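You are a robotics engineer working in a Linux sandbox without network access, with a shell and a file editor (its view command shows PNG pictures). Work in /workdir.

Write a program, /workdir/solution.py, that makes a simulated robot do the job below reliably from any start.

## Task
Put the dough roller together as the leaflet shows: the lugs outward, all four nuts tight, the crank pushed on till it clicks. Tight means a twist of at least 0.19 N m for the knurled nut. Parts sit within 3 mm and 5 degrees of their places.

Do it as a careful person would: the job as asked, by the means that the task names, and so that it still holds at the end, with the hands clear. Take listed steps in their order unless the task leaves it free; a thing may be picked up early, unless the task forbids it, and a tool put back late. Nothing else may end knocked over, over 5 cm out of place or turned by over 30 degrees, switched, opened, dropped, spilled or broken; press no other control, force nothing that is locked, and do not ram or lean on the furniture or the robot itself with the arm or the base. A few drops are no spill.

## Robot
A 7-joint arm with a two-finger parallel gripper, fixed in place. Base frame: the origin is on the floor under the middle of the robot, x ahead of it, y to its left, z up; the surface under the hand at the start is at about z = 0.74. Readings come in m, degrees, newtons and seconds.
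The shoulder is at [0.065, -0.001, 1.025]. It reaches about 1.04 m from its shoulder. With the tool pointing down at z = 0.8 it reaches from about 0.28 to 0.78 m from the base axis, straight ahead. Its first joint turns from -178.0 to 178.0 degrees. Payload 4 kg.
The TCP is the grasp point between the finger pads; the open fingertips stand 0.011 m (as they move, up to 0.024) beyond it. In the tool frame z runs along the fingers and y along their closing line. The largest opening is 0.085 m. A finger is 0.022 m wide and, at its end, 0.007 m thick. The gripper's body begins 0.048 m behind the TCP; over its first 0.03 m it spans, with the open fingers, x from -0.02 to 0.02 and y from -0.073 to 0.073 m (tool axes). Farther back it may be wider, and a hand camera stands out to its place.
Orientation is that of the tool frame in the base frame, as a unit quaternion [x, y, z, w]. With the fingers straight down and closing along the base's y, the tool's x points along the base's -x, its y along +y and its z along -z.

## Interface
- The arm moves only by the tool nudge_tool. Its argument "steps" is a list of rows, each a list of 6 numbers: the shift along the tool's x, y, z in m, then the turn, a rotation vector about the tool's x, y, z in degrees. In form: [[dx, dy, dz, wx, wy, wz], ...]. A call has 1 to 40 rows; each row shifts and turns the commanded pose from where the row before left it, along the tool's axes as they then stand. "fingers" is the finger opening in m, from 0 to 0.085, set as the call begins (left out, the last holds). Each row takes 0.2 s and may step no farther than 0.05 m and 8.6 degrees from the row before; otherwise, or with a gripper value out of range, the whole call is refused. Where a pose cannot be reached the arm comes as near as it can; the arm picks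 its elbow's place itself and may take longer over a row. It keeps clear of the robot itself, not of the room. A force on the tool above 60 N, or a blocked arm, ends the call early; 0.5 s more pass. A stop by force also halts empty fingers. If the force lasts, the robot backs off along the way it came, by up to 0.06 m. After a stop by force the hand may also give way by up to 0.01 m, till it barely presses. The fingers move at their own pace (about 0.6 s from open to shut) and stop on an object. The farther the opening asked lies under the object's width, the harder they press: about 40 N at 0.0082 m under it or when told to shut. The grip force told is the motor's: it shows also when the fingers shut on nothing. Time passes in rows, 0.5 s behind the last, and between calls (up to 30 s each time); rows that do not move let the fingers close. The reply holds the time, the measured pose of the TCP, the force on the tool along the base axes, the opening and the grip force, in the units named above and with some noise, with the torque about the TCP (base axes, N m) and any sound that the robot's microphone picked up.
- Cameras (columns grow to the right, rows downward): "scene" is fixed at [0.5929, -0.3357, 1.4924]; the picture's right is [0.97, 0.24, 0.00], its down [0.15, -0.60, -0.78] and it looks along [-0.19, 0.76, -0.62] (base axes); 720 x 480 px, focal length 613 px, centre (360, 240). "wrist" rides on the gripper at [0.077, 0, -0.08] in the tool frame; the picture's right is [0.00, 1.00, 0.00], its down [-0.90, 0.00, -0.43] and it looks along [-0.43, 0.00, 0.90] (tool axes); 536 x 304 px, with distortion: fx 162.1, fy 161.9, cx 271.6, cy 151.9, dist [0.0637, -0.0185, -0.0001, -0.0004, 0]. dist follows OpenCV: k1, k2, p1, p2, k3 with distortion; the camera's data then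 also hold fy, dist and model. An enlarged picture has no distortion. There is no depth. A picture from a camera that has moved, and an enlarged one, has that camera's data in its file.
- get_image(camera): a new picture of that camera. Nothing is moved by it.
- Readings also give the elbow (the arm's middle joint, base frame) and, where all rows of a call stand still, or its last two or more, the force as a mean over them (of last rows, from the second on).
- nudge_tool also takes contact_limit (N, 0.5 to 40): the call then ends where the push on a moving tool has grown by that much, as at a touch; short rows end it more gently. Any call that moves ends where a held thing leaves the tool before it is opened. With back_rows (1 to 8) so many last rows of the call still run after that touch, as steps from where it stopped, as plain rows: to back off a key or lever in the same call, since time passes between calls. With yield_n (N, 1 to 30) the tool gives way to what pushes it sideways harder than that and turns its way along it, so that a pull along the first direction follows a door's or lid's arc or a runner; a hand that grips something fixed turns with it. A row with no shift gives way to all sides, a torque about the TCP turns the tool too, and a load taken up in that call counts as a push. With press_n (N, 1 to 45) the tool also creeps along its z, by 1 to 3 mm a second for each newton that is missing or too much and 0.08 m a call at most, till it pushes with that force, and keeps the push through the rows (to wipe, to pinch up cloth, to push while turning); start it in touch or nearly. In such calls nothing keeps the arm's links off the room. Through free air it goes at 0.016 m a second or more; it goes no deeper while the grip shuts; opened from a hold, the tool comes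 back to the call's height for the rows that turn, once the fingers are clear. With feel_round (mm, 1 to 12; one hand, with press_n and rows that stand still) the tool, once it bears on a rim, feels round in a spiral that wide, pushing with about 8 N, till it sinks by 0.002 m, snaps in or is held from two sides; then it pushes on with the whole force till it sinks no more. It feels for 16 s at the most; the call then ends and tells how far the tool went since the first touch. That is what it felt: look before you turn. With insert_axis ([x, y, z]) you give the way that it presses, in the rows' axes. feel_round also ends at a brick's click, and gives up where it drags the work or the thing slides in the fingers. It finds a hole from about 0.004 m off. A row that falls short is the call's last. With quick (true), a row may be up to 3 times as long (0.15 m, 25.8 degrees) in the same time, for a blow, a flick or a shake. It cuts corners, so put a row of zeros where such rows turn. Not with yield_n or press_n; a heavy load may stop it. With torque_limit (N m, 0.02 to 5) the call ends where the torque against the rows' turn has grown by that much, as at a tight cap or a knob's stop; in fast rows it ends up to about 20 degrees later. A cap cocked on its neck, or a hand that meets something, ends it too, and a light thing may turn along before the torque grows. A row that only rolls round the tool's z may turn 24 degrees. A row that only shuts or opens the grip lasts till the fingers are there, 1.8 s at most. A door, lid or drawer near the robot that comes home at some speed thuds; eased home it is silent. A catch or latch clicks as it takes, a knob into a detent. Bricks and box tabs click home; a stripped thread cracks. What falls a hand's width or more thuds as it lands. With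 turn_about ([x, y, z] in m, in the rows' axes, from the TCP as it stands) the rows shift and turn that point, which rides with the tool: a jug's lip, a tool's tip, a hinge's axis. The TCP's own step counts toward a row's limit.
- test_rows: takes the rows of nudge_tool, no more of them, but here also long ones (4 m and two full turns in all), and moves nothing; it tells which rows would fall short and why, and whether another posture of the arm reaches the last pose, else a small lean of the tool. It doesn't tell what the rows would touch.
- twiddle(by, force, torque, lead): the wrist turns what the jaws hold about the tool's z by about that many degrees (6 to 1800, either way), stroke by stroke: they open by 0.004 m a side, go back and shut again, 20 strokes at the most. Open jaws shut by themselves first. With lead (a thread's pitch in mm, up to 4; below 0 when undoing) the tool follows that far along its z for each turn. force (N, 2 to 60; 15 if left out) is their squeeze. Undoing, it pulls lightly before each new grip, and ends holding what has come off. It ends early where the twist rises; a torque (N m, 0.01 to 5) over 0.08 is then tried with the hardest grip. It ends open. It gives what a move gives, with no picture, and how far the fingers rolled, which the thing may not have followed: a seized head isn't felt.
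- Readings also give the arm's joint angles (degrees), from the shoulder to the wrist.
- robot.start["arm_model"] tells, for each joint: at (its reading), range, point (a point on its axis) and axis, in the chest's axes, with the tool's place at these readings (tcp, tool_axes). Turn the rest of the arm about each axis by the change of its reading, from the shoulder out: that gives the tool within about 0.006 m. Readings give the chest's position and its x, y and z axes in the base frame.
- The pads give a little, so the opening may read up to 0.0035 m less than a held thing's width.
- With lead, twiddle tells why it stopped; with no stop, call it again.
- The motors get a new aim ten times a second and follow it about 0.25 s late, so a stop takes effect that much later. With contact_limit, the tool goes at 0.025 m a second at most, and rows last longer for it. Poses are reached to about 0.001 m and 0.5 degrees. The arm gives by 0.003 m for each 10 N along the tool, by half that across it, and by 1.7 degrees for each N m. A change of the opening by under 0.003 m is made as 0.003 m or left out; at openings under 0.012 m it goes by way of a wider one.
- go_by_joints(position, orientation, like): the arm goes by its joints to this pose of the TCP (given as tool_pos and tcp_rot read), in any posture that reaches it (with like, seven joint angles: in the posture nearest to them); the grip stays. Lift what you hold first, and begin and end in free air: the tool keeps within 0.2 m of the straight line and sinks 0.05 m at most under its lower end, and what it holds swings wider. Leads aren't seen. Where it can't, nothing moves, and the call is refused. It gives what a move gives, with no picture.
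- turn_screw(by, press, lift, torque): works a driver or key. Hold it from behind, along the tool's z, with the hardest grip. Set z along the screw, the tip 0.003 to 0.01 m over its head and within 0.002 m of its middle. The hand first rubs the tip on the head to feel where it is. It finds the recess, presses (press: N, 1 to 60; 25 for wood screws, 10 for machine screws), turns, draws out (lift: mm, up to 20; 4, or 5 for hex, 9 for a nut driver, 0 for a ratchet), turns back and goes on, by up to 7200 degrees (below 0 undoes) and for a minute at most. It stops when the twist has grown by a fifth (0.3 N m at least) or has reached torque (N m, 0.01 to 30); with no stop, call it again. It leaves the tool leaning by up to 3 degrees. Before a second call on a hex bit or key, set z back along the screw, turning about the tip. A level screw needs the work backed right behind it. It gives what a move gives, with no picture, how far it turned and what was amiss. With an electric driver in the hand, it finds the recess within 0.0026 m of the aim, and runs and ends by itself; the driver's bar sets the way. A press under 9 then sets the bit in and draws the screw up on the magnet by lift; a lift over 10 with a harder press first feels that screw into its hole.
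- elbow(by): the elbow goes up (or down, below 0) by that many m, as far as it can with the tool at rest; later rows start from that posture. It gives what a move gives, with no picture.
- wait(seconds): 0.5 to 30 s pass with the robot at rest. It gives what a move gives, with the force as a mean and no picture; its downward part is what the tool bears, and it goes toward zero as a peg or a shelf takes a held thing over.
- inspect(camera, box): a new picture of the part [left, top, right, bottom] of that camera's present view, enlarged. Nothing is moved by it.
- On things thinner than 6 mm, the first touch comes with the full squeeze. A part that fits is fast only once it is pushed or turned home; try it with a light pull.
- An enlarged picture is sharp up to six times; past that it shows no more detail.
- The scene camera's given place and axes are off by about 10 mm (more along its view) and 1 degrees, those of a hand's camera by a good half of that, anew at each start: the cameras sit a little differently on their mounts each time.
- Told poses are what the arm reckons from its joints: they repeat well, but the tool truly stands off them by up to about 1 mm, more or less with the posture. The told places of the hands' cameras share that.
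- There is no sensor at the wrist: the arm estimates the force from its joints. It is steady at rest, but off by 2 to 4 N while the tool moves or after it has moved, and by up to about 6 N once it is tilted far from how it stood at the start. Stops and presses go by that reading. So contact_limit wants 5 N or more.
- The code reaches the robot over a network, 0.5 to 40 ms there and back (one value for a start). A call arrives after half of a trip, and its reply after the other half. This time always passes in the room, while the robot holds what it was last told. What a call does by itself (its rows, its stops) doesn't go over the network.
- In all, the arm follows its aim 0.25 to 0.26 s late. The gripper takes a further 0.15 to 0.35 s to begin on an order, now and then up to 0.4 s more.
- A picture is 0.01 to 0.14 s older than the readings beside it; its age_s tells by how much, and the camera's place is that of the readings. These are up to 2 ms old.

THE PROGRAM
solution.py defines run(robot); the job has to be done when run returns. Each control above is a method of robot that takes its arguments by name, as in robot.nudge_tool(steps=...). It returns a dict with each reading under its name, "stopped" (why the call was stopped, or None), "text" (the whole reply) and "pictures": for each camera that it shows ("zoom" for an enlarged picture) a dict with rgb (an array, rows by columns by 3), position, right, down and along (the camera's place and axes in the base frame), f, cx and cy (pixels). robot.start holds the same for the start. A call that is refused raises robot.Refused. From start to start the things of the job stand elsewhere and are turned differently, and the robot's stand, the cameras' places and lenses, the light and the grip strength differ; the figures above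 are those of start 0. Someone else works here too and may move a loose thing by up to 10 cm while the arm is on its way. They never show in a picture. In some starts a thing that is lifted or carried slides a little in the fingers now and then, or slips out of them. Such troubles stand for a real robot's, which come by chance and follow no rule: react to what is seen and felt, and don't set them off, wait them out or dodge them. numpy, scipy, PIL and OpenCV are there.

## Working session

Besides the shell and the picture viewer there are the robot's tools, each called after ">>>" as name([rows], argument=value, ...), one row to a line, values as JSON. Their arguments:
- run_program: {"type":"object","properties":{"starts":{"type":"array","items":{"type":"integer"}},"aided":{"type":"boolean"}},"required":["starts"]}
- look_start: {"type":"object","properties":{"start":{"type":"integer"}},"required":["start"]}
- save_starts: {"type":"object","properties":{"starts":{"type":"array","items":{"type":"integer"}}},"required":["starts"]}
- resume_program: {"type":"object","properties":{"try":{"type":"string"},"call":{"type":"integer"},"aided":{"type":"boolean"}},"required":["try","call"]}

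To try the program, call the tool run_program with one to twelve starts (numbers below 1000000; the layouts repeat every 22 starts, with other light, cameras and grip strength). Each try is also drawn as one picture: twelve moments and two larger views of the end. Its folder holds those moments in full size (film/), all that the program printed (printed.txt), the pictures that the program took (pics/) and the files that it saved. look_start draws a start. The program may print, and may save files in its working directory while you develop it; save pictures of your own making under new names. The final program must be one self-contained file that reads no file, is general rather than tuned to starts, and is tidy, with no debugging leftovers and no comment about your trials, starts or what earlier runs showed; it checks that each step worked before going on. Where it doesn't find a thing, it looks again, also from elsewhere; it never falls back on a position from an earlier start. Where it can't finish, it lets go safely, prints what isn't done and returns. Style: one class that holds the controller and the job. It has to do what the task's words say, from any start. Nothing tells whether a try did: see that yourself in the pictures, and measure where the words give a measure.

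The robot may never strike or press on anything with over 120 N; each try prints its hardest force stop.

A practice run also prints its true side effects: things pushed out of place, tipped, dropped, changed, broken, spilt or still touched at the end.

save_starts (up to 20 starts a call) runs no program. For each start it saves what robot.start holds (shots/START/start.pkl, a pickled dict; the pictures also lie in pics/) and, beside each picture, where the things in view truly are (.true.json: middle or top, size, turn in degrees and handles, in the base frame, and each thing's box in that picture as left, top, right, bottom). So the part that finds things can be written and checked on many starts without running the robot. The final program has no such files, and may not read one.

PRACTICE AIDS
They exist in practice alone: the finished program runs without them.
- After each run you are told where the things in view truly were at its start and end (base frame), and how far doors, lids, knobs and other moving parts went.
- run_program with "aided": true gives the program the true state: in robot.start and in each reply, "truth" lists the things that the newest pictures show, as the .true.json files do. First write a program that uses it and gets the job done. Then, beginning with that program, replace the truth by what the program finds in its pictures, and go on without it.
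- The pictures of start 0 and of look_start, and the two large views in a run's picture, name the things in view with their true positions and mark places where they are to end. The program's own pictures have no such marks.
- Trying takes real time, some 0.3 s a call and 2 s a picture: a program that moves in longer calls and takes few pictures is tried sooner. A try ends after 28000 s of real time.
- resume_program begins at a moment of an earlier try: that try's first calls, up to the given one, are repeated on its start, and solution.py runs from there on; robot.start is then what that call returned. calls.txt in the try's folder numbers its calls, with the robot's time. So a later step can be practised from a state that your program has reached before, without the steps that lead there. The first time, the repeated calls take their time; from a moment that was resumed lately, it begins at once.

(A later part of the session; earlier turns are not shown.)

```bash
cd /workdir && sed -n 1,520p src/f_job.py
```

```text
# ---------------------------------------------------------------- the job

STEPS = ("bush", "driving roller", "spacer", "idle roller", "pressure block", "bridge", "nut", "crank")
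# Patches of colour that may be parts: colour, least and most area, kinds.
PATCHES = (("pale", 2.5e-3, 2.5e-2, tuple(ROLLERS)), ("pale", 2e-4, 4e-3, ("spacer",)),
           ("green", 2.5e-4, 4e-3, ("bridge", "crank")), ("brass", 2e-4, 3e-3, ("bush",)),
           ("red", 2e-4, 3e-3, ("pressure block",)), ("black", 1.3e-4, 1.6e-3, ("nut",)))
# Spots to look at in a search, in the frame's axes.
STATIONS = ((-0.3, -0.03), (0.28, -0.03), (0.12, 0.22), (0.0, -0.17), (-0.14, 0.17), (0.36, 0.2), (-0.42, -0.16),
            (0.36, -0.17))
# From where to look closely at a spot: slopes and a bearing, as go_and_face takes them.
VIEWPOINTS = (((30, 20), 90), ((30, 20), 270), ((0, 15, 30), 180), ((35, 25), 50), ((35, 25), 310), ((20, 30), 0),
              ((45, 35), 150), ((45, 35), 210))
# Ways in which a part may have slid in the fingers (mm, mm, degrees).
SLIDES = [(across, along, pitch) for across, along in ((0, 0), (0, 6), (-6, 2), (6, 2)) for pitch in (-14, 0, 14)]
CRUISE = 0.33  # the height over the table at which the hand travels
AMPLE = 6 * MM  # room enough round the hand
SURE = 0.45  # the least mark of a fit that counts as a part
PITCH, THREAD = 1 * MM, 6.4 * MM  # a nut's travel for each turn, and in all
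TIGHT = 0.19  # N m


def thing(kind, pose, askew=False):
    return Record(kind=kind, shape=shape_of(kind), pose=pose, askew=askew, regrips=0)


def doubt(kinds):
    """How far the middle of a part may lie from that of its patch of colour."""
    return 0.06 if kinds[0] in ROLLERS or "crank" in kinds else 0.025


def place_for(pose, entry=0.025 * UP, cost=0.0, seat=None, turning=False, steady=True):
    """Where a part may be let go, the way in (backward from there), and the seat in which it then ends."""
    return Record(pose=pose, entry=entry, cost=cost, seat=seat, turning=turning, steady=steady)


class DoughRollerJob:
    """Controller and job. A step that goes wrong raises RuntimeError; the part is then tried anew."""

    def __init__(self, robot):
        self.robot = robot
        self.arm = measure_arm(robot.start)
        self.frame, self.fixed, self.loose, self.held = None, [], [], None
        self.ground = []  # spots where the table is known to be
        self.way = []  # the tool poses by which the hand gets back up into free air
        self.put = None  # the plan for the seat last aimed at
        self.mishap = None  # where a part was lost
        self.bad_grips, self.unfound, self.clicked = [], set(), False
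        self.read(robot.start)
        self.lens = robot.start["pictures"]["wrist"]
        self.camera = inverse(self.tool) @ make_view(self.lens).told
        self.mount = np.eye(4)
        self.table, self.table_colour = 0.74, None

    # ------------------------------------------------------------ moving

    def read(self, reply):
        """Takes in the readings of a call; tells why the call stopped early, if it did."""
        self.reply = reply
        for line in reply["text"].splitlines():
            if line.startswith("heard"):
                self.clicked = "pop" not in line and (self.clicked or "snap" in line or "click" in line)
        self.tool = shift(*reply["tool_pos"])
        self.tool[:3, :3] = Rotation.from_quat(reply["tcp_rot"]).as_matrix()
        self.aim = self.tool
        if self.held and reply["opening"] / MM < self.held.grip.least - 6:
            part, self.held = self.held, None
            self.mishap = np.r_[self.tool[:2, 3], self.table]
            if self.put and gap(self.tool, self.put.loaded[1])[0] > 0.1:
                self.put = None
            self.set_fingers(part.grip.width)
            raise RuntimeError(f"the {part.kind} has left the fingers")
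        return reply["stopped"]

    def follow(self, poses, step=0.03, **options):
        """Moves the tool through these poses; tells why it stopped early, if it did.

        Rows count from the commanded pose, which is not told: aim is a running guess at it.
        """
        path = [self.aim]
        for pose in poses:
            path += between(path[-1], pose, step)
        moves = [inverse(a) @ b for a, b in zip(path, path[1:])]
        rows = [[*map(float, move[:3, 3]), *map(float, np.degrees(rotation_vector(move)))] for move in moves]
        for first in range(0, len(rows), 40):
            stop = self.read(self.robot.nudge_tool(steps=rows[first:first + 40], **options))
            if stop:
                return stop
        distance, angle = gap(path[-1], self.tool)
        if distance < 0.003 and angle < 1.5:
            self.aim = blend(path[-1], self.tool, 0.45)
        return None

    def move(self, poses, step=0.03, **options):
        """Moves through free air, and checks that the tool got there."""
        stop = self.follow(poses, step, **options)
        distance, angle = gap(self.tool, poses[-1])
        if distance > (0.003 if stop else 0.01) or angle > 4:
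            raise RuntimeError(f"the hand did not get where it was to go ({stop})")

    def set_fingers(self, opening):
        aim = self.aim
        self.read(self.robot.nudge_tool(steps=[[0.0] * 6], fingers=float(min(opening, 85) * MM)))
        self.aim = aim

    def leave(self):
        """Goes up the rest of the way that the hand is on."""
        if len(self.way) > 1:
            ahead = 1 + int(np.argmin([min(gap(pose, self.tool)[0] for pose in between(a, b, 0.003))
                                       for a, b in zip(self.way, self.way[1:])]))
            if ahead == 1 and gap(self.tool, self.way[1])[0] > 0.004:
                self.move([self.way[1]], 0.01)
            if len(self.way) > 2:
                self.move(self.way[max(ahead, 2):])
        self.way = []

    def back_out(self):
        """Gets the hand into free air after a mishap: by the way it came, or else straight up."""
        for attempt in range(4):
            try:
                if attempt:
                    self.read(self.robot.elbow(by=0.3))
                if attempt >= 2:
                    self.way, rise = [], max(0.0, self.table + CRUISE - self.tool[2, 3])
                    self.follow([shift(z=rise) @ self.tool], contact_limit=15)
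                return self.leave()
            except (RuntimeError, self.robot.Refused) as trouble:
                print(f"backing out: {trouble}")

    def hop(self, pose, joints, halvings=3):
        """Goes to a pose by the joints; where that is refused, by way of the posture halfway there."""
        try:
            return self.read(self.robot.go_by_joints(
                position=pose[:3, 3].tolist(), orientation=Rotation.from_matrix(pose[:3, :3]).as_quat().tolist(),
                like=joints.tolist()))
        except self.robot.Refused:
            if not halvings:
                return self.follow([pose])
        middle = (joints + self.reply["joint angles"]) / 2
        while middle[1] > -30 and tool_at(self.arm, middle)[2, 3] < self.table + CRUISE:
            middle[1] -= 2
        return self.hop(tool_at(self.arm, middle), middle, halvings - 1) or self.hop(pose, joints, halvings - 1)

    def fly(self, way):
        """Goes to the top of a way."""
        self.leave()
        top, joints = way[-1], posture(self.arm, way[-1])
        if np.abs(joints - self.reply["joint angles"]).max() > 5:
            stop = self.hop(top, joints)
            if stop or gap(self.tool, top)[0] > 0.03:
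                raise RuntimeError(f"the arm did not get across ({stop})")

    def descend(self, way, until=1):
        """Goes down a way, to its last stretch."""
        self.way = way
        if len(way) > until:
            self.move(way[until:][::-1])

    def carry_low(self, way):
        """Brings the held part to a way near over the table, so that it cannot fall far; tells if it found a route."""
        part = self.held
        bodies = [(hand_shape(round(part.grip.width)), np.eye(4)), (part.shape, inverse(part.grip.pose))]
        route = low_route(self.arm, self.tool, way[2], bodies, self.obstacles(), self.table + LOW + 0.025 * part.askew,
                          partial(peril, self.frame.pose, ConvexHull(np.array(self.ground)).equations))
        if route is None:
            return False
        try:
            for first in range(0, len(route), 10):
                self.move(route[first:first + 10])
                if abs(self.reply["joint angles"][2]) > 8:
                    self.read(self.robot.elbow(by=0.1))
        finally:
            up = self.plan_way(self.tool, [[]], part.grip.width)
            self.way = up.poses if up else route + way[3:]
        return True

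    def go_before(self, way):
        """Goes to the beginning of a way's last stretch, from anywhere."""
        distance, angle = gap(self.tool, way[1])
        if distance < 0.02 and angle < 15 or self.held and self.way and self.carry_low(way):
            self.way = way
            self.move([way[1]], 0.004)
        else:
            self.fly(way)
            self.descend(way)

    def settle(self, pose, back):
        """Comes to a pose again and again from a little way back, till the joints' friction is made up for."""
        for _ in range(5):
            self.move([shift(*back * 0.006) @ pose, pose], 0.002)
            miss = self.tool[:3, 3] - pose[:3, 3]
            if np.linalg.norm(np.cross(miss, back)) < 0.35 * MM and gap(self.tool, pose)[1] < 0.35:
                break

    # ------------------------------------------------------------ planning

    def obstacles(self, but=None):
        return [(item.shape, item.pose) for item in self.fixed + self.loose if item is not but]

    def plan_way(self, tool, choices, opening, but=None, load=None, beside=None):
        """The roomiest way up from a tool pose that begins with one of these choices of legs.

        load rides on the tool and must be clear after the first leg; beside stays where it is.
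        """
        hand, obstacles = hand_shape(round(opening)), self.obstacles(but)
        best = None
        for legs in choices:
            poses = way_up(self.arm, tool, legs, self.table + CRUISE)
            if poses is None or lowest(hand, tool) < self.table + MM:
                continue
            if beside and room_along(self.arm, poses[:3], [(hand, np.eye(4))], [beside], MM) < min(
                    0.4 * MM, clearance(hand, tool, [beside]) - 0.2 * MM):
                continue
            room = room_along(self.arm, poses, [(hand, np.eye(4))], obstacles, AMPLE)
            if room < (0.1 * MM if self.held else MM) or (best and room <= best.room):
                continue
            if load and room_along(self.arm, poses[1:], [load], obstacles, 2 * MM) < MM:
                continue
            best = Record(poses=poses, room=room, cost=1.2 * ((AMPLE - room) / MM) ** 2)
            if room >= AMPLE:
                break
        return best

    def plan_call(self, part, grip, place, slacks, lift=None, retreat=None):
        """The ways of the empty and of the loaded hand to a part that lies, or is to lie, at place.

        slacks are by how much the empty fingers may be wider than the part (mm), the preferred first;
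        lift and retreat prescribe the first legs of the loaded and of the empty hand.
        """
        tool = place @ grip.pose
        back = -tool[:3, 2]
        taken = part is self.held
        if not taken and clearance(hand_shape(round(grip.width + 4)), tool, [(part.shape, place)], 2 * MM) < 1.5 * MM:
            return None
        lifts = [lift] if lift else [[0.04 * UP], [0.012 * UP, 0.12 * back], [0.09 * UP]]
        retreats = [retreat] if retreat else [[0.055 * back], [0.055 * UP], [0.055 * back, 0.08 * back]]
        loaded = self.plan_way(tool, lifts, grip.width, part, load=(part.shape, inverse(grip.pose)))
        for slack in slacks if loaded else ():
            empty = self.plan_way(tool, retreats, grip.width + slack, part, beside=(part.shape, place))
            if empty:
                return Record(place=place, grip=grip, tool=tool, loaded=loaded.poses, empty=empty.poses,
                              opening=grip.width + slack, cost=max(loaded.cost, empty.cost) + slacks[0] - slack)
        return None

    def room_for(self, part, grip):
        """How much room the hand has where it takes hold of a lying part."""
        return clearance(hand_shape(round(grip.width + 6)), part.pose @ grip.pose, self.obstacles(part), AMPLE)

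    def reluctance(self, tool, low=False):
        """The cost of taking hold with the tool in this pose: more, where a grip like it has failed."""
        gaps = [gap(tool, other) for other in self.bad_grips]
        return strain(self.arm, tool, low=low) + 25 * sum(distance < 0.005 and angle < 12 for distance, angle in gaps)

    def effort(self, place, grip):
        tool = place.pose @ grip.pose
        rise = rise_for(grip.width, tool, self.table)
        if rise == np.inf:
            return rise
        return strain(self.arm, tool, place.turning, place.seat is None) + place.cost + 2 * rise / MM

    def plan_put(self, part, grip, goal, bound=np.inf):
        """The best way to bring a part in this grip to one of the goal's places."""
        best = None
        costs = [self.effort(place, grip) for place in goal]
        for rank, k in enumerate(np.argsort(costs)):
            if costs[k] >= bound - 1 or rank > (5 if best else 12):
                break
            rise = rise_for(grip.width, goal[k].pose @ grip.pose, self.table)
            call = self.plan_call(part, grip, shift(z=rise) @ goal[k].pose, (6,), [goal[k].entry])
            if call and call.cost + costs[k] < bound:
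                best, call.goal = call, goal[k]
                bound = best.cost = call.cost + costs[k]
        return best

    def plan_turning(self, nut, seat):
        """The best way to a nut on its stud, in a grip chosen anew; the seat's turns stand in for the grip's."""
        grips = [grip for grip in grips_for("nut", seat[0].pose, self.table) if grip.fits and grip.pose[1, 1] > 0.99]
        puts = filter(None, (self.plan_put(nut, grip, seat) for grip in grips))
        return min(puts, key=lambda put: put.cost + put.grip.cost + put.grip.skew, default=None)

    def plan_carry(self, part, goal, bound=np.inf):
        """The best grip for taking a lying part to the goal."""
        best = None
        final = goal[0].seat is not None
        grips = [grip for grip in grips_for(part.kind, part.pose, self.table, part.askew) if grip.fits or not final]
        near = [grip.cost + 8 * grip.skew * final + self.reluctance(part.pose @ grip.pose, True) for grip in grips]
        far = [min(self.effort(place, grip) for place in goal) if cost < np.inf else np.inf
               for grip, cost in zip(grips, near)]
        patience = 400
        for k in np.argsort(np.add(near, far)):
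            if near[k] + far[k] >= bound or patience < 0:
                break
            if not best and self.room_for(part, grips[k]) < MM:
                continue
            patience -= 1
            pick = self.plan_call(part, grips[k], part.pose, (12, 6))
            if pick:
                cost = near[k] + pick.cost
                put = self.plan_put(part, grips[k], goal, bound - cost)
                if put:
                    best = Record(part=part, grip=grips[k], pick=pick, goal=goal, final=final, cost=cost + put.cost)
                    bound, patience = best.cost - 3, max(30, 4 * best.cost)
        return best

    def seat_goal(self, kind, pose, entry):
        """The places in which a part counts as seated; if need be, a block slides the last bit by itself."""
        entry = self.frame.pose[:3, :3] @ np.array(entry) * MM
        seats = [self.frame.pose @ pose @ twin for twin in twins(kind)]
        return [place_for(shift(z=short) @ seat, entry - short * UP, short and 35 + short / MM, seat, kind == "nut")
                for seat in seats for short in ((0, 0.007, 0.014) if kind in ("bush", "spacer") else (0,))]

    def free_stands(self, part):
        """Roomy places on the table, among those where things have been seen standing, each turned every way."""
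        hull = ConvexHull(np.array(self.ground)).equations
        grid = np.array([(x, y, 0) for x in np.arange(-0.5, 0.5, 0.025) for y in np.arange(-0.3, 0.3, 0.025)])
        spots = carry(self.frame.pose, grid)
        spots = spots[(spots[:, :2] @ hull[:, :2].T + hull[:, 2]).max(1) < 0.01 - 0.5 * part.shape.radius]
        room = np.min([np.linalg.norm(spots[:, None, :2] - carry(pose, shape.probes[::3])[None, :, :2], axis=2).min(1)
                       - (0.04 if shape.high[2] > 0.1 else 0) for shape, pose in self.obstacles(part)], axis=0)
        room -= part.shape.radius
        reach = np.linalg.norm(spots[:, :2] - self.arm.shoulder[:2], axis=1)
        way = np.linalg.norm(spots[:, :2] - part.pose[:2, 3], axis=1)
        costs = 60 * abs(reach - 0.5) + 400 * np.maximum(0, 0.05 - room) + 12 * way
        chosen = []
        for k in np.argsort(costs):
            if room[k] > 0 and all(np.linalg.norm(spots[k] - other) > 0.07 for other, _ in chosen):
                chosen.append((spots[k], costs[k]))
        return [(shift(*spot) @ turn("z", yaw), cost) for spot, cost in chosen[:5] for yaw in range(0, 360, 20)]

    def rest_goal(self, part):
        """Where to set a part down in any of its rests, or else turned as it is; a roller goes into the cradle."""
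        if part.kind in ROLLERS:
            others = [(item.shape, item.pose) for item in self.loose if item is not part]
            lanes = [item.pose @ shift(0, side * CRADLE_LANE * MM, CRADLE_AXIS * MM) @ turn("z", yaw)
                     for item in self.fixed if item.kind == "cradle" for side in (-1, 1) for yaw in (0, 180)]
            return [place_for(lane @ twin, cost=300) for lane in lanes
                    if clearance(part.shape, lane, others) > 0 for twin in twins(part.kind)]
        now = self.tool @ inverse(part.grip.pose) if part is self.held else part.pose
        return [place_for(stand @ rest, cost=cost + 300 + 30 * rank, steady=False)
                for stand, cost in self.free_stands(part)
                for rank, rest in enumerate(rests(part.kind) + [grounded(part.shape, now)])]

    def stages(self, part, stands, rest, onward):
        """The places in one rest from which a part can be taken on by one of these (grip, cost)."""
        places, obstacles = [], self.obstacles(part)
        for stand, cost in stands:
            ranked = sorted((strain(self.arm, stand @ rest @ grip.pose, low=True) + more, k)
                            for k, (grip, more) in enumerate(onward))
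            for total, k in ranked[:4]:
                grip = onward[k][0]
                if total < np.inf and clearance(hand_shape(round(grip.width + 12)), stand @ rest @ grip.pose,
                                                obstacles) > AMPLE:
                    places.append(place_for(stand @ rest, cost=cost + total))
                    break
        return places

    def regrip_goals(self, part, seat):
        """Where to set a part down for a new grip: upright, so that it can go on to its seat; or turned halfway."""
        upright, *others = rests(part.kind)
        stands, table = self.free_stands(part), shift(z=self.table)
        options = [grip for grip in grips_for(part.kind, table @ upright, self.table) if grip.fits]
        hopes = [grip.cost + 8 * grip.skew + min(self.effort(place, grip) for place in seat) for grip in options]
        finals = []
        for k in np.argsort(hopes):
            if hopes[k] >= min([cost + 8 for _, cost in finals], default=np.inf) or len(finals) > 30:
                break
            put = self.plan_put(part, options[k], seat)
            if put:
                finals.append((options[k], options[k].cost + 8 * options[k].skew + put.cost))
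        halfway = []
        for rest in others if part.pose[2, 2] < 0.9 else ():
            onward = [(grip, grip.cost + 200) for grip in grips_for(part.kind, table @ rest, self.table)
                      if rise_for(grip.width, table @ upright @ grip.pose, self.table) < np.inf]
            halfway += self.stages(part, stands, rest, onward)
        return [goal for goal in (self.stages(part, stands, upright, finals), halfway) if goal]

    def plan_rescue(self, part):
        """The roomiest grip, however slight, on a part in a tight place, to get it out and set it down in the open."""
        obstacles, goal = self.obstacles(part), self.rest_goal(part)
        grips = [grip for grip in grips_for(part.kind, part.pose, self.table, askew=True, anyhow=True)
                 if self.reluctance(part.pose @ grip.pose) < 25]
        rooms = [self.room_for(part, grip) / MM for grip in grips]
        order = np.argsort([0.2 * grip.cost - room for grip, room in zip(grips, rooms)])
        grips = [grips[k] for k in order if rooms[k] > 1] if goal else []
        for wriggling, grip in [(False, grip) for grip in grips[:300]] + [(True, grip) for grip in grips[:20]]:
            legs = wriggle(self.arm, part, grip, obstacles) if wriggling else None
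            pick = (legs or not wriggling) and self.plan_call(part, grip, part.pose, (6,), legs, legs)
            if pick and self.plan_put(part, grip, goal):
                return Record(part=part, grip=grip, pick=pick, goal=goal, final=False, cost=pick.cost)
        return None

    def choose(self, kind, seat):
        """A near part of a kind and its grip: straight to the seat if that goes well, else to a new grip."""
        parts = sorted((part for part in self.loose if part.kind == kind),
                       key=lambda part: gap(part.pose, seat[0].pose)[0])
        best = None
        for part in parts:
            best = self.plan_carry(part, seat, best.cost - 8 if best else np.inf) or best
        if best is None or best.cost > 40 and not any(part.regrips for part in parts):
            for part in parts:
                for goal in self.regrip_goals(part, seat):
                    plan = self.plan_carry(part, goal, best.cost - 10 if best else np.inf)
                    if plan:
                        best = plan
                        break
        return best or next(filter(None, (self.plan_rescue(part) for part in parts if not part.regrips)), None)

    # ------------------------------------------------------------ looking

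    def picture(self, points=None):
        """A picture of the hand camera; given points, the part that shows them, enlarged."""
        if points is None:
            picture = self.robot.get_image(camera="wrist")["pictures"]["wrist"]
        else:
            seen = carry(inverse(self.tool @ self.camera @ self.mount), points)
            rays = np.clip(seen[:, :2] / np.maximum(seen[:, 2:], 0.02), -1.7, 1.7)
            square = (rays ** 2).sum(1, keepdims=True)
            k1, k2 = self.lens["dist"][:2]
            size = np.array(self.lens["rgb"].shape[1::-1], float)
            pixels = np.clip(rays * (1 + k1 * square + k2 * square ** 2) * self.lens["f"]
                             + (self.lens["cx"], self.lens["cy"]), 0, size)
            half = size / 2 * np.clip((np.ptp(pixels, axis=0) / size).max(), 1 / 5.9, 0.98)
            middle = np.clip((pixels.min(0) + pixels.max(0)) / 2, half, size - half)
            window = np.r_[middle - half, middle + half].tolist()
            picture = self.robot.inspect(camera="wrist", box=window)["pictures"]["zoom"]
        view = paint(make_view(picture), self.table_colour)
        view.pose, view.tool = view.told @ self.mount, view.told @ inverse(self.camera)
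        opening = self.held.grip.width if self.held else self.reply["opening"] / MM
        view.hand = (hand_shape(round(opening), False), view.tool)
        view.blockers = [view.hand] + self.obstacles()
        if points is None:
            self.table_colour = view.table
        return view

    def go_and_face(self, point, distance, slopes=(0, 15, 30, 45, -15, -30), bearing=180, spin=0):
        """Points the camera at a point. Bearing (where the camera stands) and spin (where the picture's
        top is) count from the direction away from the robot. Tells whether it got there."""
        outward = heading(point - self.arm.shoulder)
        for slope in slopes:
            along = -(turn("z", outward + bearing) @ turn("y", slope))[:3, 2]
            right = unit(np.cross(along, turn("z", outward + spin)[:3, 0]))
            camera = shift(*point - distance * along)
            camera[:3, :3] = np.column_stack([right, np.cross(along, right), along])
            tool = camera @ inverse(self.camera)
            free = tool[2, 3] > self.table + 0.24 and np.linalg.norm(tool[:2, 3] - self.arm.shoulder[:2]) > 0.26
            way = free and strain(self.arm, tool) < 30 and self.plan_way(tool, [[]], 85)
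            if way:
                try:
                    self.fly(way.poses)
                    self.descend(way.poses, 0)
                    return True
                except (RuntimeError, self.robot.Refused) as trouble:
                    print(f"looking: {trouble}")
                    self.back_out()
        return False

    def spot_frame(self, view):
        """The frame's rough pose in a picture, or None."""
        best = (None, 0.3)
        for middle, area in blobs(view, "green", self.table + 0.06, whole=False)[:3]:
            if area > 3e-3:
                poses = [shift(*middle[:2], self.table) @ turn("z", yaw) for yaw in range(0, 360, 5)]
                best = max(best, locate(shape_of("frame"), [view], poses, 0.13, 0.004)[0], key=lambda fit: fit[1])
        return best[0]

    def find_frame(self):
        """Finds the frame: in the scene picture, else by looking round with the hand camera."""
        for azimuth in (None, 20, 60, -20, 100, -60):
            if azimuth is None:
                view = paint(make_view(self.robot.get_image(camera="scene")["pictures"]["scene"]))
            elif self.go_and_face(carry(turn("z", azimuth), (0.55, 0, self.table)), 0.48):
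                view = self.picture()
            rough = self.spot_frame(view)
            if rough is not None and self.calibrate(rough):
                return
        raise LookupError("the frame was not found")

    def find_leaflet(self):
        """Looks behind the frame for the leaflet, which the hand has to keep clear of."""
        best = (None, 0.2)
        for along in (-0.25, 0, 0.25):
            stand = self.frame.pose @ shift(along, 0.21)
            if best[1] < SURE and self.go_and_face(stand[:3, 3], 0.52, (30, 40, 20)):
                poses = [stand @ shift(x) @ turn("z", yaw) for x in np.arange(-0.16, 0.17, 0.04)
                         for yaw in range(-24, 25, 3)]
                fits = locate(shape_of("leaflet"), [self.picture()], poses, 0.07, 0.005, 6)
                best = max(best, fits[0], key=lambda fit: fit[1])
        if best[0] is not None:
            self.fixed.append(thing("leaflet", best[0]))

    def calibrate(self, rough):
        """Measures the frame, and how the hand camera sits on its mount, from several sides; tells if it could."""
        shape = shape_of("frame")
        self.go_and_face(carry(rough, shape.middle), 0.36)
        pose = self.spot_frame(self.picture())
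        if pose is None:
            return False
        views = []
        for distance, slopes, bearing, spin in ((0.36, (0, 15), 180, 0), (0.36, (35, 25, 15), 110, -30),
                                                (0.3, (5, 15, 25), 200, -100), (0.36, (35, 25, 15), 250, 30),
                                                (0.3, (5, 15, 25), 160, 100), (0.28, (10, 0), 0, 0)):
            if self.go_and_face(carry(pose, shape.middle), distance, slopes, bearing, spin):
                views.append(self.picture(carry(pose, shape.middle + (shape.vertices - shape.middle) * 1.15)))
                views[-1].blockers = [views[-1].hand]

        def place(x, view):
            return pose @ twist(x[:6]), view.told @ twist(x[6:])

        spread = [0.01, 0.01, 0.002, 0.001, 0.001, 0.05] + [0.006] * 3 + [0.012] * 3
        x, share, _ = fit_edges(shape, views, place, spread, np.array([14, 10, 7, 5, 3, 2, 1, 1]) * MM)
        if share < 0.45:
            return False
        self.frame, self.mount = thing("frame", pose @ twist(x[:6])), twist(x[6:])
        self.fixed.append(self.frame)
        self.table = self.frame.pose[2, 3]
        self.ground = list(carry(self.frame.pose, shape.vertices)[:, :2])
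        return True
```

```bash
cd /workdir && sed -n 520,1015p src/f_job.py
```

```text
    def support(self, shape, pose):
        """How far a shape hovers over the table or the things on it; below zero, how far it reaches into them."""
        return min(lowest(shape, pose) - self.table, clearance(shape, pose, self.obstacles()))

    def is_roller(self, kind, pose, views):
        """Whether a roller is of this kind: by its shaft, or where that is hidden, as the only one not yet found."""
        seen = {roller_kind(pose, view) for view in views}
        return kind in seen or seen == {None} and set(self.missing()) & set(ROLLERS) == {kind}

    def recognise(self, kinds, spot, views):
        """Enters the part of one of these kinds that the pictures show near a spot; with one picture, if upright."""
        askew, found = len(views) > 1, []
        for kind in kinds:
            shape = shape_of(kind)
            fits = locate(shape, views, lying_poses(kind, spot, self.table, not askew), doubt(kinds),
                          0.0015 if kind in ROLLERS else 0.0008, 24 if askew else 3, askew)
            for pose, mark in sorted(fits, key=lambda fit: 30 * askew * abs(self.support(shape, fit[0])) - fit[1]):
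                if mark < SURE:
                    continue
                pose = right_way_round(kind, pose, views, askew)
                if (max(in_sight(shape, pose, view) for view in views) > 0.5 and self.support(shape, pose) > -0.005
                        and (kind not in ROLLERS or self.is_roller(kind, pose, views))):
                    found.append((sum(evidence(shape, pose, view, mark) for view in views), thing(kind, pose, askew)))
                    break
        if found:
            self.add(max(found, key=lambda entry: entry[0])[1])

    def picture_for(self, kinds, spot):
        return self.picture(around(spot, doubt(kinds) + max(shape_of(kind).radius for kind in kinds)))

    def look_closely(self, kind, ray):
        """Looks from several sides for a part that lies somewhere along a line of sight, any way up."""
        spot, wide, close = ray[0], [], []
        for slopes, bearing in VIEWPOINTS:
            if len(close) < 3 and self.go_and_face(spot, 0.38, slopes, bearing):
                wide.append(self.picture())
                spot = triangulate(ray, COLOUR_OF[kind], wide)
                close.insert(0, self.picture_for([kind], spot))
        if close:
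            self.recognise([kind], spot, close)

    def add(self, part):
        """Enters a part in the list of loose ones; under a roller, looks for the cradle."""
        if any(item.kind == part.kind and gap(item.pose, part.pose)[0] < 0.003 for item in self.loose):
            return
        middle = carry(part.pose, part.shape.middle)
        self.loose = [item for item in self.loose
                      if np.linalg.norm(carry(item.pose, item.shape.middle) - middle) > 0.02] + [part]
        self.ground.append(middle[:2])
        if part.kind in ROLLERS and abs(part.pose[2, 3] - self.table - CRADLE_AXIS * MM) < 0.003:
            view = self.picture(around(middle, 0.17))
            under = shift(*part.pose[:2, 3], self.table) @ turn("z", heading(part.pose[:3, 0]))
            pose, mark = max((fit_lying(shape_of("cradle"), under @ shift(0, side * CRADLE_LANE * MM), [view],
                                        np.array([3, 2, 1]) * MM) for side in (-1, 1)), key=lambda fit: fit[1])
            if mark > 0.3 or not any(item.kind == "cradle" for item in self.fixed):
                self.fixed = [item for item in self.fixed if item.kind != "cradle"] + [thing("cradle", pose)]

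    def scan(self):
        """Brings the list of loose parts up to date with a wide picture, which it gives.

        After a mishap, parts may lie any way up and are left to the closer look of a search.
        """
        view = self.picture()
        self.loose = [part for part in self.loose if not is_missing(part.shape, part.pose, view)]
        for colour, least, most, kinds in PATCHES if self.mishap is None else ():
            tried = []
            while True:
                view.blockers = [view.hand] + self.obstacles()
                spots = [spot for spot, area in blobs(view, colour, self.table + 0.015)
                         if least < area < most and self.within_range(spot, view, tried)]
                if not spots:
                    break
                tried.append(spots[0])
                self.recognise(kinds, spots[0], [self.picture_for(kinds, spots[0])])
        return view

    def within_range(self, spot, view, tried):
        return (np.linalg.norm(spot - self.frame.pose[:3, 3]) < 0.75 and np.linalg.norm(spot - view.pose[:3, 3]) < 0.62
                and all(np.linalg.norm(spot - other) > 0.025 for other in tried))

    def missing(self):
        """The kinds of which not all parts have been found."""
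        known = [item.kind for item in self.fixed + self.loose]
        return [kind for kind in STEPS if known.count(kind) < len(seats_for(kind))]

    def search(self):
        """Looks over the table from one station after another, till no part is missing."""
        self.leave()
        self.set_fingers(85)
        stations = list(carry(self.frame.pose, [(x, y, 0) for x, y in STATIONS]))
        for spin in (0, 80, -80):
            tried = {kind: [] for kind in STEPS}
            for station in stations if self.mishap is None else [self.mishap] + stations:
                if self.missing() and self.go_and_face(station, 0.42, spin=spin):
                    view = self.scan()
                    for kind in self.missing() if self.mishap is not None else ():
                        self.follow_up(kind, view, tried[kind])
            if self.mishap is None:
                self.mishap = stations[0]
        self.unfound = set(self.missing())
        if not self.unfound:
            self.mishap = None

    def follow_up(self, kind, view, tried):
        """Looks closely at the patches in a wide picture that might be a missing part, the likeliest first."""
        colour, least, most, _ = next(patch for patch in PATCHES if kind in patch[3])
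        view.blockers = [view.hand] + self.obstacles()
        middle, eye = self.frame.pose[:3, 3], view.pose[:3, 3]
        spots = [spot for bare, within, reach in ((0.1, tabletop(view), np.inf), (0, True, 0.3))
                 for spot, area in blobs(view, colour, self.table + 0.01, bare=bare, within=within)
                 if 0.5 * least < area < 3 * most and np.linalg.norm(spot - middle) < reach]
        for spot in sorted(spots, key=lambda spot: np.linalg.norm(spot - self.mishap)):
            if kind in self.missing() and self.within_range(spot, view, tried):
                tried.append(spot)
                self.look_closely(kind, np.linspace(spot, spot + (eye - spot) * 0.2 / (eye - spot)[2], 50))

    def sight_lying(self, part):
        """Measures a lying part from close by; tells whether it is still there."""
        middle = carry(part.pose, part.shape.middle)
        view = self.picture(carry(part.pose, part.shape.vertices) * 1.4 - 0.4 * middle)
        view.blockers = [view.hand] + self.obstacles(part)
        pose, mark = fit_lying(part.shape, part.pose, [view], np.array([4, 3, 2, 1, 0.6]) * MM)
        poses = [shift(*middle) @ turn("z", yaw) @ shift(*-middle) @ part.pose for yaw in range(-12, 13, 4)]
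        other, other_mark = locate(part.shape, [view], poses, 0.02, 0.0008, tries=1)[0]
        part.pose = right_way_round(part.kind, other if other_mark > mark + 0.03 else pose, [view])
        return max(mark, other_mark, edge_match(part.shape, part.pose, view)) > 0.35

    def sight_held(self, also=np.zeros((0, 3))):
        """Measures how the held part sits in the fingers, where it may have slid; gives the picture.

        A part that cannot be made out there counts as askew.
        """
        part = self.held
        corners = carry(self.tool @ inverse(part.grip.pose), part.shape.vertices)
        view = self.picture(np.vstack([corners * 1.3 - 0.3 * corners.mean(0), also]))
        pivot = shift(z=(5 + finger_rise(part.grip.width)) * MM)

        def place(x, view):
            return view.tool @ pivot @ twist(x) @ inverse(pivot) @ inverse(part.grip.pose), view.pose

        near = [0.001, 0.0001, 0.001, 0.0005, 0.02, 0.0005]
        wide = [0.005, 0.0001, 0.005, 0.0005, 0.15, 0.0005]
        x, share, _ = fit_edges(part.shape, [view], place, near, np.array([2, 1.5, 1, 0.5, 0.4]) * MM)
        for across, along, pitch in SLIDES:
            other, other_share, _ = fit_edges(part.shape, [view], place, wide, np.array([4, 2.5, 1.5, 0.8, 0.4]) * MM,
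                                              [across * MM, 0, along * MM, 0, np.radians(pitch), 0], most=200)
            if other_share > share + 0.04:
                x, share = other, other_share
        part.askew = share < 0.25
        if not part.askew:
            part.grip.pose = inverse(place(x, view)[0]) @ view.tool
        view.blockers.append((part.shape, view.tool @ inverse(part.grip.pose)))
        return view

    def sight_frame(self, view):
        """The frame's pose as this picture has it."""
        def place(x, view):
            return self.frame.pose @ twist(x), view.pose

        view.blockers = [entry for entry in view.blockers if entry[0] is not self.frame.shape]
        spread = [0.0007] * 3 + [0.001] * 3
        x, _, _ = fit_edges(self.frame.shape, [view], place, spread, np.array([2, 1, 0.6, 0.4]) * MM)
        return place(x, view)[0]

    def sight_put(self, put):
        """Corrects the tool's pose at the seat by a picture of both the held part and the frame."""
        part = self.held
        mouth = carry(self.tool @ inverse(part.grip.pose), part.shape.middle) - 0.01 * unit(put.goal.entry)
        view = self.sight_held(around(mouth, 0.035))
        put.tool = self.sight_frame(view) @ inverse(self.frame.pose) @ put.place @ part.grip.pose

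    def sight_seated(self, kind, put):
        """The part that is in this seat or on its way in, if there is one, and whether it is the wrong way round.

        A nut mirrors the colours round it, so its edges alone will do.
        """
        shape, seat, back = shape_of(kind), put.goal.seat, unit(put.goal.entry)
        poses = [seat @ turn("x", angle) for angle in (range(0, 360, 2) if kind == "crank" else [0])]
        corners = np.vstack([carry(pose, shape.vertices) for pose in poses])
        view = self.picture(np.vstack([corners, around(corners.mean(0) + 0.005 * back, 0.045)]))
        seen = self.sight_frame(view) @ inverse(self.frame.pose)
        view.blockers = [view.hand] + [(other, seen @ pose) for other, pose in self.obstacles()]
        play, swing = 0.002 if kind in ROLLERS else 0.0003, 0.1 if kind == "crank" else 0.005
        spread = [play, 0.0003, 0.0003, swing, 0.005, 0.005, 0.002]
        best, least = None, 0.37
        for short in np.arange(0, np.linalg.norm(put.goal.entry), 0.004):
            guess = max((seen @ shift(*back * short) @ pose for pose in poses),
                        key=lambda pose: colour_match(shape, pose, view))

            def place(x, view, guess=guess):
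                return shift(*back * x[6]) @ guess @ twist(x[:6]), view.pose

            x, share, count = fit_edges(shape, [view], place, spread, np.array([2.5, 1.5, 1, 0.5]) * MM, most=200)
            colour = max(colour_match(shape, place(x, view)[0], view), share * (kind == "nut"))
            mark = np.sqrt(share * colour) * count / (count + 10)
            if mark > least:
                best, least = place(x, view)[0], mark + 0.05
        if best is None:
            return None, False
        return thing(kind, inverse(seen) @ best), gap(best, right_way_round(kind, best, [view]))[1] > 90

    # ------------------------------------------------------------ handling

    def grasp(self, part, call):
        """Goes the last stretch down to a part and shuts the fingers on it."""
        grip, way = call.grip, call.empty
        tool = part.pose @ grip.pose
        self.way = [tool, tool @ inverse(way[0]) @ way[1]] + way[2:]
        self.bad_grips.append(tool)
        self.move([self.way[1]])
        if self.follow([tool], 0.005, contact_limit=8):
            self.move([tool], 0.002, contact_limit=8)
        self.set_fingers(0)
        if not grip.least - 4 < self.reply["opening"] / MM < grip.width + 2:
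            self.set_fingers(call.opening)
            raise RuntimeError(f"the fingers did not close on the {part.kind} as they should")
        self.bad_grips.pop()
        miss = inverse(tool) @ self.tool
        sits = twist(np.r_[miss[:3, 3], rotation_vector(miss)] * (1, 0, 1, 0, 1, 0))
        part.grip, self.held = Record(pose=grip.pose @ sits, width=grip.width, least=grip.least), part

    def pick(self, plan):
        """Lifts a part as planned; tells whether it was still there, and came free."""
        part, call = plan.part, plan.pick
        self.fly(call.empty)
        if self.reply["opening"] < 0.08:
            self.set_fingers(85)
        known = list(self.loose)
        self.scan()
        if list(map(id, known)) != list(map(id, self.loose)):
            return False
        self.set_fingers(call.opening)
        self.descend(call.empty)
        if self.sight_lying(part):
            distance, angle = gap(part.pose, call.place)
            if distance > 0.005 or angle > 5 and part.kind != "nut":
                return False
            if part.kind == "nut":
                part.pose[:3, :3] = call.place[:3, :3]
            self.grasp(part, call)
        self.loose = [item for item in self.loose if item is not part]
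        if self.held:
            self.way = [self.tool, part.pose @ inverse(call.place) @ call.loaded[1]] + call.loaded[2:]
            if not self.follow([self.way[1]], 0.01) or gap(self.tool, self.way[1])[0] < 0.005:
                return True
            self.bad_grips.append(self.way[0])
            self.release(call)
        self.mishap = part.pose[:3, 3]
        return False

    def release(self, put):
        """Opens the fingers a little and draws them off the part."""
        self.held = None
        self.way = [pose @ inverse(put.empty[0]) @ self.tool for pose in put.empty]
        self.set_fingers(put.opening)
        self.move([self.way[1]], 0.01)

    def set_down(self, goals):
        """Sets the held part down at the first of these goals that its grip allows, or else anyhow.

        A part that may come to lie otherwise than planned counts as lost, and will be searched for there.
        """
        part, self.put = self.held, None
        goals = goals + [self.rest_goal(part)]
        put = next(filter(None, (self.plan_put(part, part.grip, goal) for goal in goals)), None)
        if put is None:
            raise RuntimeError(f"there is no way to set the {part.kind} down")
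        self.go_before(put.loaded)
        self.follow([shift(z=-0.004) @ put.tool], 0.003, contact_limit=6)
        part.pose, part.regrips = put.goal.pose, part.regrips + 1
        if put.goal.steady and not part.askew:
            self.loose.append(part)
        else:
            self.mishap = part.pose[:3, 3]
        self.release(put)

    def take(self, kind, seat):
        """Ends with a part of this kind in the hand, in a grip that suits the seat."""
        new_looks = 2
        for _ in range(14):
            if set(self.missing()) - (self.unfound - {kind}):
                self.search()
            plan = self.choose(kind, seat)
            if plan is None:
                stuck = [part for part in self.loose if part.kind == kind]
                if not stuck or not new_looks:
                    break
                self.loose = [part for part in self.loose if part.kind != kind]
                self.mishap, new_looks = stuck[0].pose[:3, 3], new_looks - 1
            elif self.pick(plan):
                if plan.final:
                    return
                self.sight_held()
                self.set_down([plan.goal])
        raise LookupError(f"no {kind} was found that could be taken")

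    def line_up(self, seat):
        """Brings the held part before the mouth of its seat; tells whether its grip allows that."""
        part = self.held
        self.sight_held()
        if part.askew:
            return False
        for _ in range(4):
            put = self.plan_put(part, part.grip, seat)
            if put is None:
                return False
            self.put, seat, entry, planned = put, [put.goal], put.goal.entry, put.tool
            self.go_before(put.loaded)
            self.sight_put(put)
            distance, angle = gap(put.tool, planned)
            if distance < 0.0025 and angle < 2:
                self.way = put.loaded = [put.tool, shift(*entry) @ put.tool] + put.loaded[2:]
                self.settle(put.loaded[1], unit(entry))
                return True
        raise RuntimeError(f"the {part.kind} does not keep still in the fingers")

    def short_of(self, put):
        return (self.tool[:3, 3] - put.tool[:3, 3]) @ unit(put.goal.entry)

    def way_round(self, put):
        """The way to shift a part that has caught: a block outward, a roller off its gear or off its collar."""
        if self.held.kind in ROLLERS:
            return self.frame.pose[:3, 0] * (1 if self.short_of(put) > 0.018 else -1)
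        return put.place[:3, 0] * (self.held.kind in BLOCKS)

    def slide_in(self, put, rest=0.0):
        """Moves the part along its way in till it bears, with no more than rest left; feels round if it catches."""
        back = unit(put.goal.entry)
        line = put.tool
        for attempt in range(5):
            if attempt in (1, 3):
                line = shift(*self.way_round(put) * 0.8 * MM) @ line
                self.follow([shift(*back * (self.short_of(put) + 0.002)) @ line], 0.002)
            elif attempt == 2:
                self.read(self.robot.nudge_tool(steps=[[0.0] * 6] * 3, press_n=8, feel_round=3,
                                                insert_axis=(-back @ self.tool[:3, :3]).tolist()))
                line = shift(*-back * self.short_of(put)) @ self.tool
            if self.short_of(put) > rest - 0.001:
                self.follow([shift(*back * (rest - 0.003)) @ line], 0.004, contact_limit=6)
            if self.short_of(put) < rest + 0.0015:
                return
        raise RuntimeError(f"the {self.held.kind} did not go in")

    def bed_roller(self, put):
        """Lays the roller into its bearings, midway between them, so that the next blocks pass its ends."""
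        self.slide_in(put)
        self.sight_put(put)
        axis = self.frame.pose[:3, 0]
        for _ in range(6):
            if abs((self.tool[:3, 3] - put.tool[:3, 3]) @ axis - 0.2 * MM) < 0.35 * MM:
                break
            bedded = shift(*axis * 0.2 * MM) @ put.tool
            self.move([shift(z=0.004) @ bedded, bedded], 0.002)

    def twiddle(self, put, height, degrees, torque):
        """Turns on the nut that stands so high over its seat; tells whether it resisted as a tight one does."""
        if self.short_of(put) > height + 1.5 * MM:
            self.move([shift(*put.tool[:3, 3] + height * UP - self.tool[:3, 3]) @ self.tool], 0.003)
        stop = self.read(self.robot.twiddle(by=degrees, force=15, torque=torque, lead=PITCH / MM))
        self.way = [pose @ inverse(put.empty[0]) @ self.tool for pose in put.empty]
        slipped = re.search(r"at about ([\d.]+) N m", stop or "")
        if stop and "torque asked" not in stop and not (slipped and float(slipped[1]) > 1.3 * TIGHT):
            self.set_fingers(put.opening)
            raise RuntimeError(f"the nut could not be turned ({stop})")
        return bool(stop)

    def screw_down(self, put):
        """Sets the nut on its thread and turns it till it twice resists with well over the twist called tight."""
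        if self.short_of(put) > THREAD + 0.0015:
            self.slide_in(put, THREAD)
            if angle_between(self.tool[:3, 2], -UP) > 12:
                self.release(put)
                raise RuntimeError("the nut needs a straighter grip to be turned")
        self.held, stops, height = None, 0, self.short_of(put)
        for _ in range(16):
            if self.twiddle(put, height, 360, 1.6 * TIGHT):
                stops += 1 + self.twiddle(put, height, 90, 2.4 * TIGHT)
            if stops >= 2:
                return
            if self.short_of(put) < -0.004:
                break
            height = max(height - PITCH, -0.5 * MM)
        raise RuntimeError("the nut did not get tight")

    def push(self, way, force):
        """Moves slowly this way till the force has grown by so much; tells whether it did."""
        return bool(self.follow([shift(*way * (6 + force) * MM) @ self.tool], 1.2 * MM, contact_limit=force))

    def press_on(self, put):
        """Pushes the crank on till it clicks, tries it with a light pull and pushes it home again."""
        back = unit(put.goal.entry)
        self.clicked = False
        self.slide_in(put, 0.004)
        for force in (8, 16, 28, 40):
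            self.push(-back, force)
            if self.clicked:
                break
        else:
            self.read(self.robot.nudge_tool(steps=[[0.0] * 6] * 10, press_n=45,
                                            insert_axis=(-back @ self.tool[:3, :3]).tolist()))
            self.follow([put.tool], 0.003)
        fast = self.push(back, 6) and self.short_of(put) < 0.005
        self.push(-back, min(40, force + 4))
        if not self.clicked and not (fast and self.short_of(put) < 0.001):
            raise RuntimeError("the crank did not click home")

    def check_seat(self, kind, seat, driven):
        """Looks whether a part sits in the seat last aimed at; takes hold of one that is only on its way in."""
        put = self.put
        self.set_fingers(put.opening)
        if gap(self.tool, put.empty[1])[0] > 0.02:
            self.go_before(put.empty)
        part, wrong_way = self.sight_seated(kind, put)
        if part is None and len(put.empty) > 2:
            self.move([put.empty[2]])
            part, wrong_way = self.sight_seated(kind, put)
        if part is None:
            self.put, self.mishap = None, np.r_[put.goal.seat[:2, 3], self.table]
            return False
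        back = unit(put.goal.entry)
        short = (part.pose[:3, 3] - put.goal.seat[:3, 3]) @ back
        wrong_way = wrong_way or kind == "nut" and short < -0.003
        if driven and short < 0.002 and not wrong_way:
            part.pose[:3, 3] = put.goal.seat[:3, 3]
            self.fixed.append(part)
            return True
        if kind == "nut":
            put = self.put = self.plan_turning(part, seat) or put
            self.go_before(put.empty)
        part.pose = shift(*back * short) @ put.goal.seat
        self.grasp(part, put)
        self.way = put.loaded
        if wrong_way:
            part.grip.pose = shift(z=COLLAR * MM * (kind == "nut")) @ look_alike(kind) @ part.grip.pose
            raise RuntimeError(f"the {kind} is the wrong way round")
        return False

    def fit(self, kind, pose, entry):
        """Puts one part into its seat, and sees that it is there."""
        insert = {"nut": self.screw_down, "crank": self.press_on, "driving roller": self.bed_roller,
                  "idle roller": self.bed_roller}.get(kind, self.slide_in)
        self.put, driven = None, False
        for attempt in range(12):
            seat = self.seat_goal(kind, pose @ turn("x", 11.25 * attempt * (kind == "idle roller")), entry)
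            try:
                at_seat = self.put and not self.held
                if at_seat and self.check_seat(kind, seat, driven or insert == self.slide_in):
                    return
                driven = False
                if not self.held:
                    at_seat = False
                    self.take(kind, seat)
                if at_seat or self.line_up(seat):
                    insert(self.put)
                    driven = True
                    self.release(self.put)
                else:
                    self.set_down(self.regrip_goals(self.held, seat))
            except (RuntimeError, self.robot.Refused) as trouble:
                print(f"{kind}: {trouble}")
                self.back_out()
        raise LookupError(f"no way was found to fit the {kind}")

    def let_go(self):
        """Puts down what the hand holds: at a free spot, else on whatever lies under it."""
        try:
            self.set_down([])
        except (RuntimeError, self.robot.Refused) as trouble:
            print(f"letting go: {trouble}")
            self.back_out()
        if self.held:
            self.held, self.way = None, [shift(z=self.table - self.tool[2, 3]) @ self.tool, self.tool]
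            self.follow(self.way[:1], contact_limit=6)
            self.set_fingers(self.reply["opening"] / MM + 12)

    def run(self):
        try:
            self.find_frame()
            self.find_leaflet()
            for kind in STEPS:
                for pose, entry in seats_for(kind):
                    self.fit(kind, pose, entry)
            print("The dough roller is put together.")
        except Exception as trouble:
            fitted = [item.kind for item in self.fixed]
            left = {kind: len(seats_for(kind)) - fitted.count(kind) for kind in STEPS}
            print(f"Not finished: {trouble}. Still to fit:",
                  ", ".join(f"{count} x {kind}" for kind, count in left.items() if count))
            if self.held:
                self.let_go()
        self.back_out()


def run(robot):
    DoughRollerJob(robot).run()
```

```bash
cd /workdir && cat dev/t_lying.py dev/nth.py dev/t_col.py dev/lib.py; ls runs | tail -30; ls runs/037_start3000 | head -30
```

```text
import sys,pickle,time,re; sys.path.insert(0,'/workdir/dev')
from lib import *
globals().update(load_src())
def view_of(run,S,k,ns):
    p=pic(run,ns[k])
    view=paint(make_view(p),S['table_colour']); view.pose,view.tool=S['pose'],S['tool']
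    view.hand=(hand_shape(S['opening'],False),view.tool)
    return view
if __name__=='__main__':
  rows=[]
  for d in sorted(glob.glob('runs/029_*')+glob.glob('runs/030_*')+glob.glob('runs/027_*')):
    run=os.path.basename(d); SS=pickle.load(open(d+'/states.pkl','rb'))
    ns=sorted({int(os.path.basename(g).split('_')[0]) for g in glob.glob(d+'/pics/*.png')})
    for l in open(d+'/log.txt'):
        m=re.match(r'\[\s*\d+\|\s*(\d+)\] sight_lying (\w+) (\[.*?\])',l)
        if not m: continue
        k=int(m[1]); S=SS[k]; kind,pose0=S['call'][1]; marks=eval(m[3])
        if max(marks[:2])>0.5: rows.append(None); continue
        view=view_of(run,S,k,ns)
        view.blockers=[view.hand]+[(shape_of(a),b) for a,b in S['fixed']+S['loose'] if not np.allclose(b[:3,3],pose0[:3,3],atol=.004)]
        sh=shape_of(kind); pose,mark=fit_lying(sh,pose0,[view],np.array([4,3,2,1,.6])*MM); c=colour_match(sh,pose,view)
        n=len(visible_edges(sh,pose,view).index)
        print(run,k,kind,m[2],'mark %.2f colour %.2f share %.2f n %d'%(mark,c,(mark*(n+10)/max(n,1))**2/max(c,1e-3),n),marks[:2],l[l.find('err'):].strip()[:26],flush=True)
  print(len(rows),'others with mark > .5')
# dev/nth.py RUN cols k...  (k = the log's picture counter)
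import sys; sys.path.insert(0,'/workdir/dev')
from lib import *
run=sys.argv[1]; d=glob.glob(f'/workdir/runs/{run}*')[0]
ns=sorted({int(os.path.basename(g).split('_')[0]) for g in glob.glob(d+'/pics/*.png')})
ims=[]
for k in sys.argv[3:]:
    p=pic(run,ns[int(k)]); im=p['rgb'].copy(); cv2.putText(im,k+' '+p['name'],(3,12),0,.4,(255,255,0),1); ims.append(im)
tile(ims,'/workdir/dev/m.png',int(sys.argv[2])); print('ok',len(ns))
import sys,pickle; sys.path.insert(0,'/workdir/dev')
from lib import *
globals().update(load_src())
from t_lying import view_of
run=sys.argv[1]; d='runs/'+run; SS=pickle.load(open(d+'/states.pkl','rb'))
ns=sorted({int(os.path.basename(g).split('_')[0]) for g in glob.glob(d+'/pics/*.png')})
rows=[]
for k in map(int,sys.argv[2:]):
    v=view_of(run,SS[k],k,ns); print(k,'table',np.round(SS[k]['table_colour'],2),'->',np.round(v.table,2),v.rgb[150,290],v.rgb[200,270])
    g=lambda a:np.dstack([(a*255).astype(np.uint8)]*3)
    rows.append(np.hstack([v.rgb,g(v.colours[...,4]),g(v.colours[...,3])]))
from PIL import Image
Image.fromarray(np.vstack(rows)).save('dev/m.png')
import glob,json,os,sys
import numpy as np, cv2
from PIL import Image
NS={}
def load_src(names=None):
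    src=''.join(open(f).read() for f in sorted(glob.glob(os.environ.get('SRC','/workdir/src')+'/*.py')) if names is None or os.path.basename(f)[0] in names)
    open('/tmp/_sol.py','w').write(src)
    exec(compile(src,'/tmp/_sol.py','exec'),NS)
    return NS
def pic(run,n,kind=None):
    d=glob.glob(f'/workdir/runs/{run}*')[0] if not run.startswith('/') else run
    f=[g for g in glob.glob(f'{d}/pics/*.png') if int(os.path.basename(g).split('_')[0])==n and (kind is None or kind in g)][0]
    j=json.load(open(f[:-4]+'.json'))
    j={k:(np.array(v) if isinstance(v,list) else v) for k,v in j.items()}
    j['rgb']=np.array(Image.open(f).convert('RGB')); j['name']=os.path.basename(f)
    return j
def tile(ims,out,cols=3):
    h=max(i.shape[0] for i in ims); w=max(i.shape[1] for i in ims)
    rows=(len(ims)+cols-1)//cols
    M=np.zeros((h*rows,w*cols,3),np.uint8)
    for k,i in enumerate(ims): M[(k//cols)*h:(k//cols)*h+i.shape[0],(k%cols)*w:(k%cols)*w+i.shape[1]]=i
    Image.fromarray(M).save(out)
def overlay(view,items,z=1,crop=None,label=None):
    im=cv2.resize(view.rgb,None,fx=z,fy=z,interpolation=cv2.INTER_CUBIC) if z!=1 else view.rgb.copy()
    for k,(sh,pose) in enumerate(items):
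        e=NS['visible_edges'](sh,pose,view,1500)
        for p,o in zip(e.pixels,e.outline):
            q=(p+0.5)*z-0.5
            cv2.circle(im,(int(round(q[0]*16)),int(round(q[1]*16))),10,(255,0,255) if o else (0,255,255),-1,cv2.LINE_AA,4)
    if label: cv2.putText(im,label,(3,12),cv2.FONT_HERSHEY_SIMPLEX,0.4,(255,255,0),1)
    return im
def dimfit(build,dims,free,views,place,spread,x0,reaches,verbose=True):
    """joint fit of pose numbers and dimensions; build(dims)->shape"""
    from scipy.spatial import cKDTree
    g=NS; x=np.array(x0,float); dims=dict(dims); spread=np.array(spread,float)
    for reach in reaches:
        sh=build(dims); D=[]
        key=lambda s:np.c_[s.points*1000,np.abs(s.tangents)*0.3,(s.left+s.right)*0.3]
        for k in free:
            s2=build({**dims,k:dims[k]+0.003})
            dd,i=cKDTree(key(s2)).query(key(sh)); d=(s2.points[i]-sh.points)/0.003; d[dd>0.02]=0; D.append(d)
        rows=[]
        for v in views:
            pose,v.pose=place(x,v); e=g['visible_edges'](sh,pose,v,800)
            if len(e.points)<6: continue
            px=int(np.clip(np.ceil(reach*np.median(e.scale)),2,45)); off,st=g['edge_peaks'](v,e,px)
            def ac(xx,P):
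                po,ca=place(xx,v); return ((g['project'](v,g['carry'](g['inverse'](ca)@po,P))-e.pixels)*e.normals).sum(1)
            J=[ac(x+s,e.points)*1e3 for s in np.diag(spread*1e-3)]+[ac(x,e.points+d[e.index]*1e-3)*1e3*3 for d in D]
            rows.append((np.column_stack(J),off,st,px,e))
        n=len(x)+len(free); mv=np.zeros(n)
        for nar in (0.7,0.5,0.35,0.25):
            H=np.eye(n); b=-(np.r_[x/spread,np.zeros(len(free))]+mv); R=[]
            for J,off,st,px,e in rows:
                m=off-(J@mv)[:,None]; w=st**2/(st**2+36)/(1+(m/max(0.7,px*nar))**2)**2
                pk=np.arange(len(m)),(w*np.sqrt(st)).argmax(1); ww=w[pk]*np.where(e.outline,1,.5)
                H+=J.T@(J*ww[:,None]); b+=J.T@(ww*m[pk]); R.append(np.median(np.abs(m[pk])))
            mv+=np.linalg.solve(H,b)
        x=x+mv[:len(x)]*spread
        for k,d in zip(free,mv[len(x):]): dims[k]+=3*d
    if verbose: print({k:round(float(dims[k]),2) for k in free},'res',np.round(R,2))
    for v in views: v.pose=place(x,v)[1]
    return x,dims
032_start2045
032_start2046
032_start2047
032_start2048
033_start3000
033_start3001
033_start3002
033_start3003
033_start3004
033_start3005
033_start3006
033_start3007
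033_start3008
033_start3009
033_start3010
033_start3011
035_start3000
036_start3009
037_start2049
037_start2050
037_start2051
037_start2052
037_start2053
037_start2054
037_start2055
037_start2056
037_start3000
037_start3002
037_start3009
037_start3010
calls.txt
film
film.png
log.txt
o008_cal0.jpg
o008_cal1.jpg
o008_cal2.jpg
o008_cal3.jpg
o008_cal4.jpg
o008_cal5.jpg
o009_leaflet.jpg
o088_lying.jpg
o089_held.jpg
o090_frame.jpg
o091_seated.jpg
o093_lying.jpg
o094_held.jpg
o095_frame.jpg
o096_frame.jpg
o097_seated.jpg
o098_seated.jpg
o100_lying.jpg
o101_held.jpg
o102_frame.jpg
o103_frame.jpg
o104_seated.jpg
o106_lying.jpg
o107_held.jpg
o108_frame.jpg
o109_seated.jpg
```

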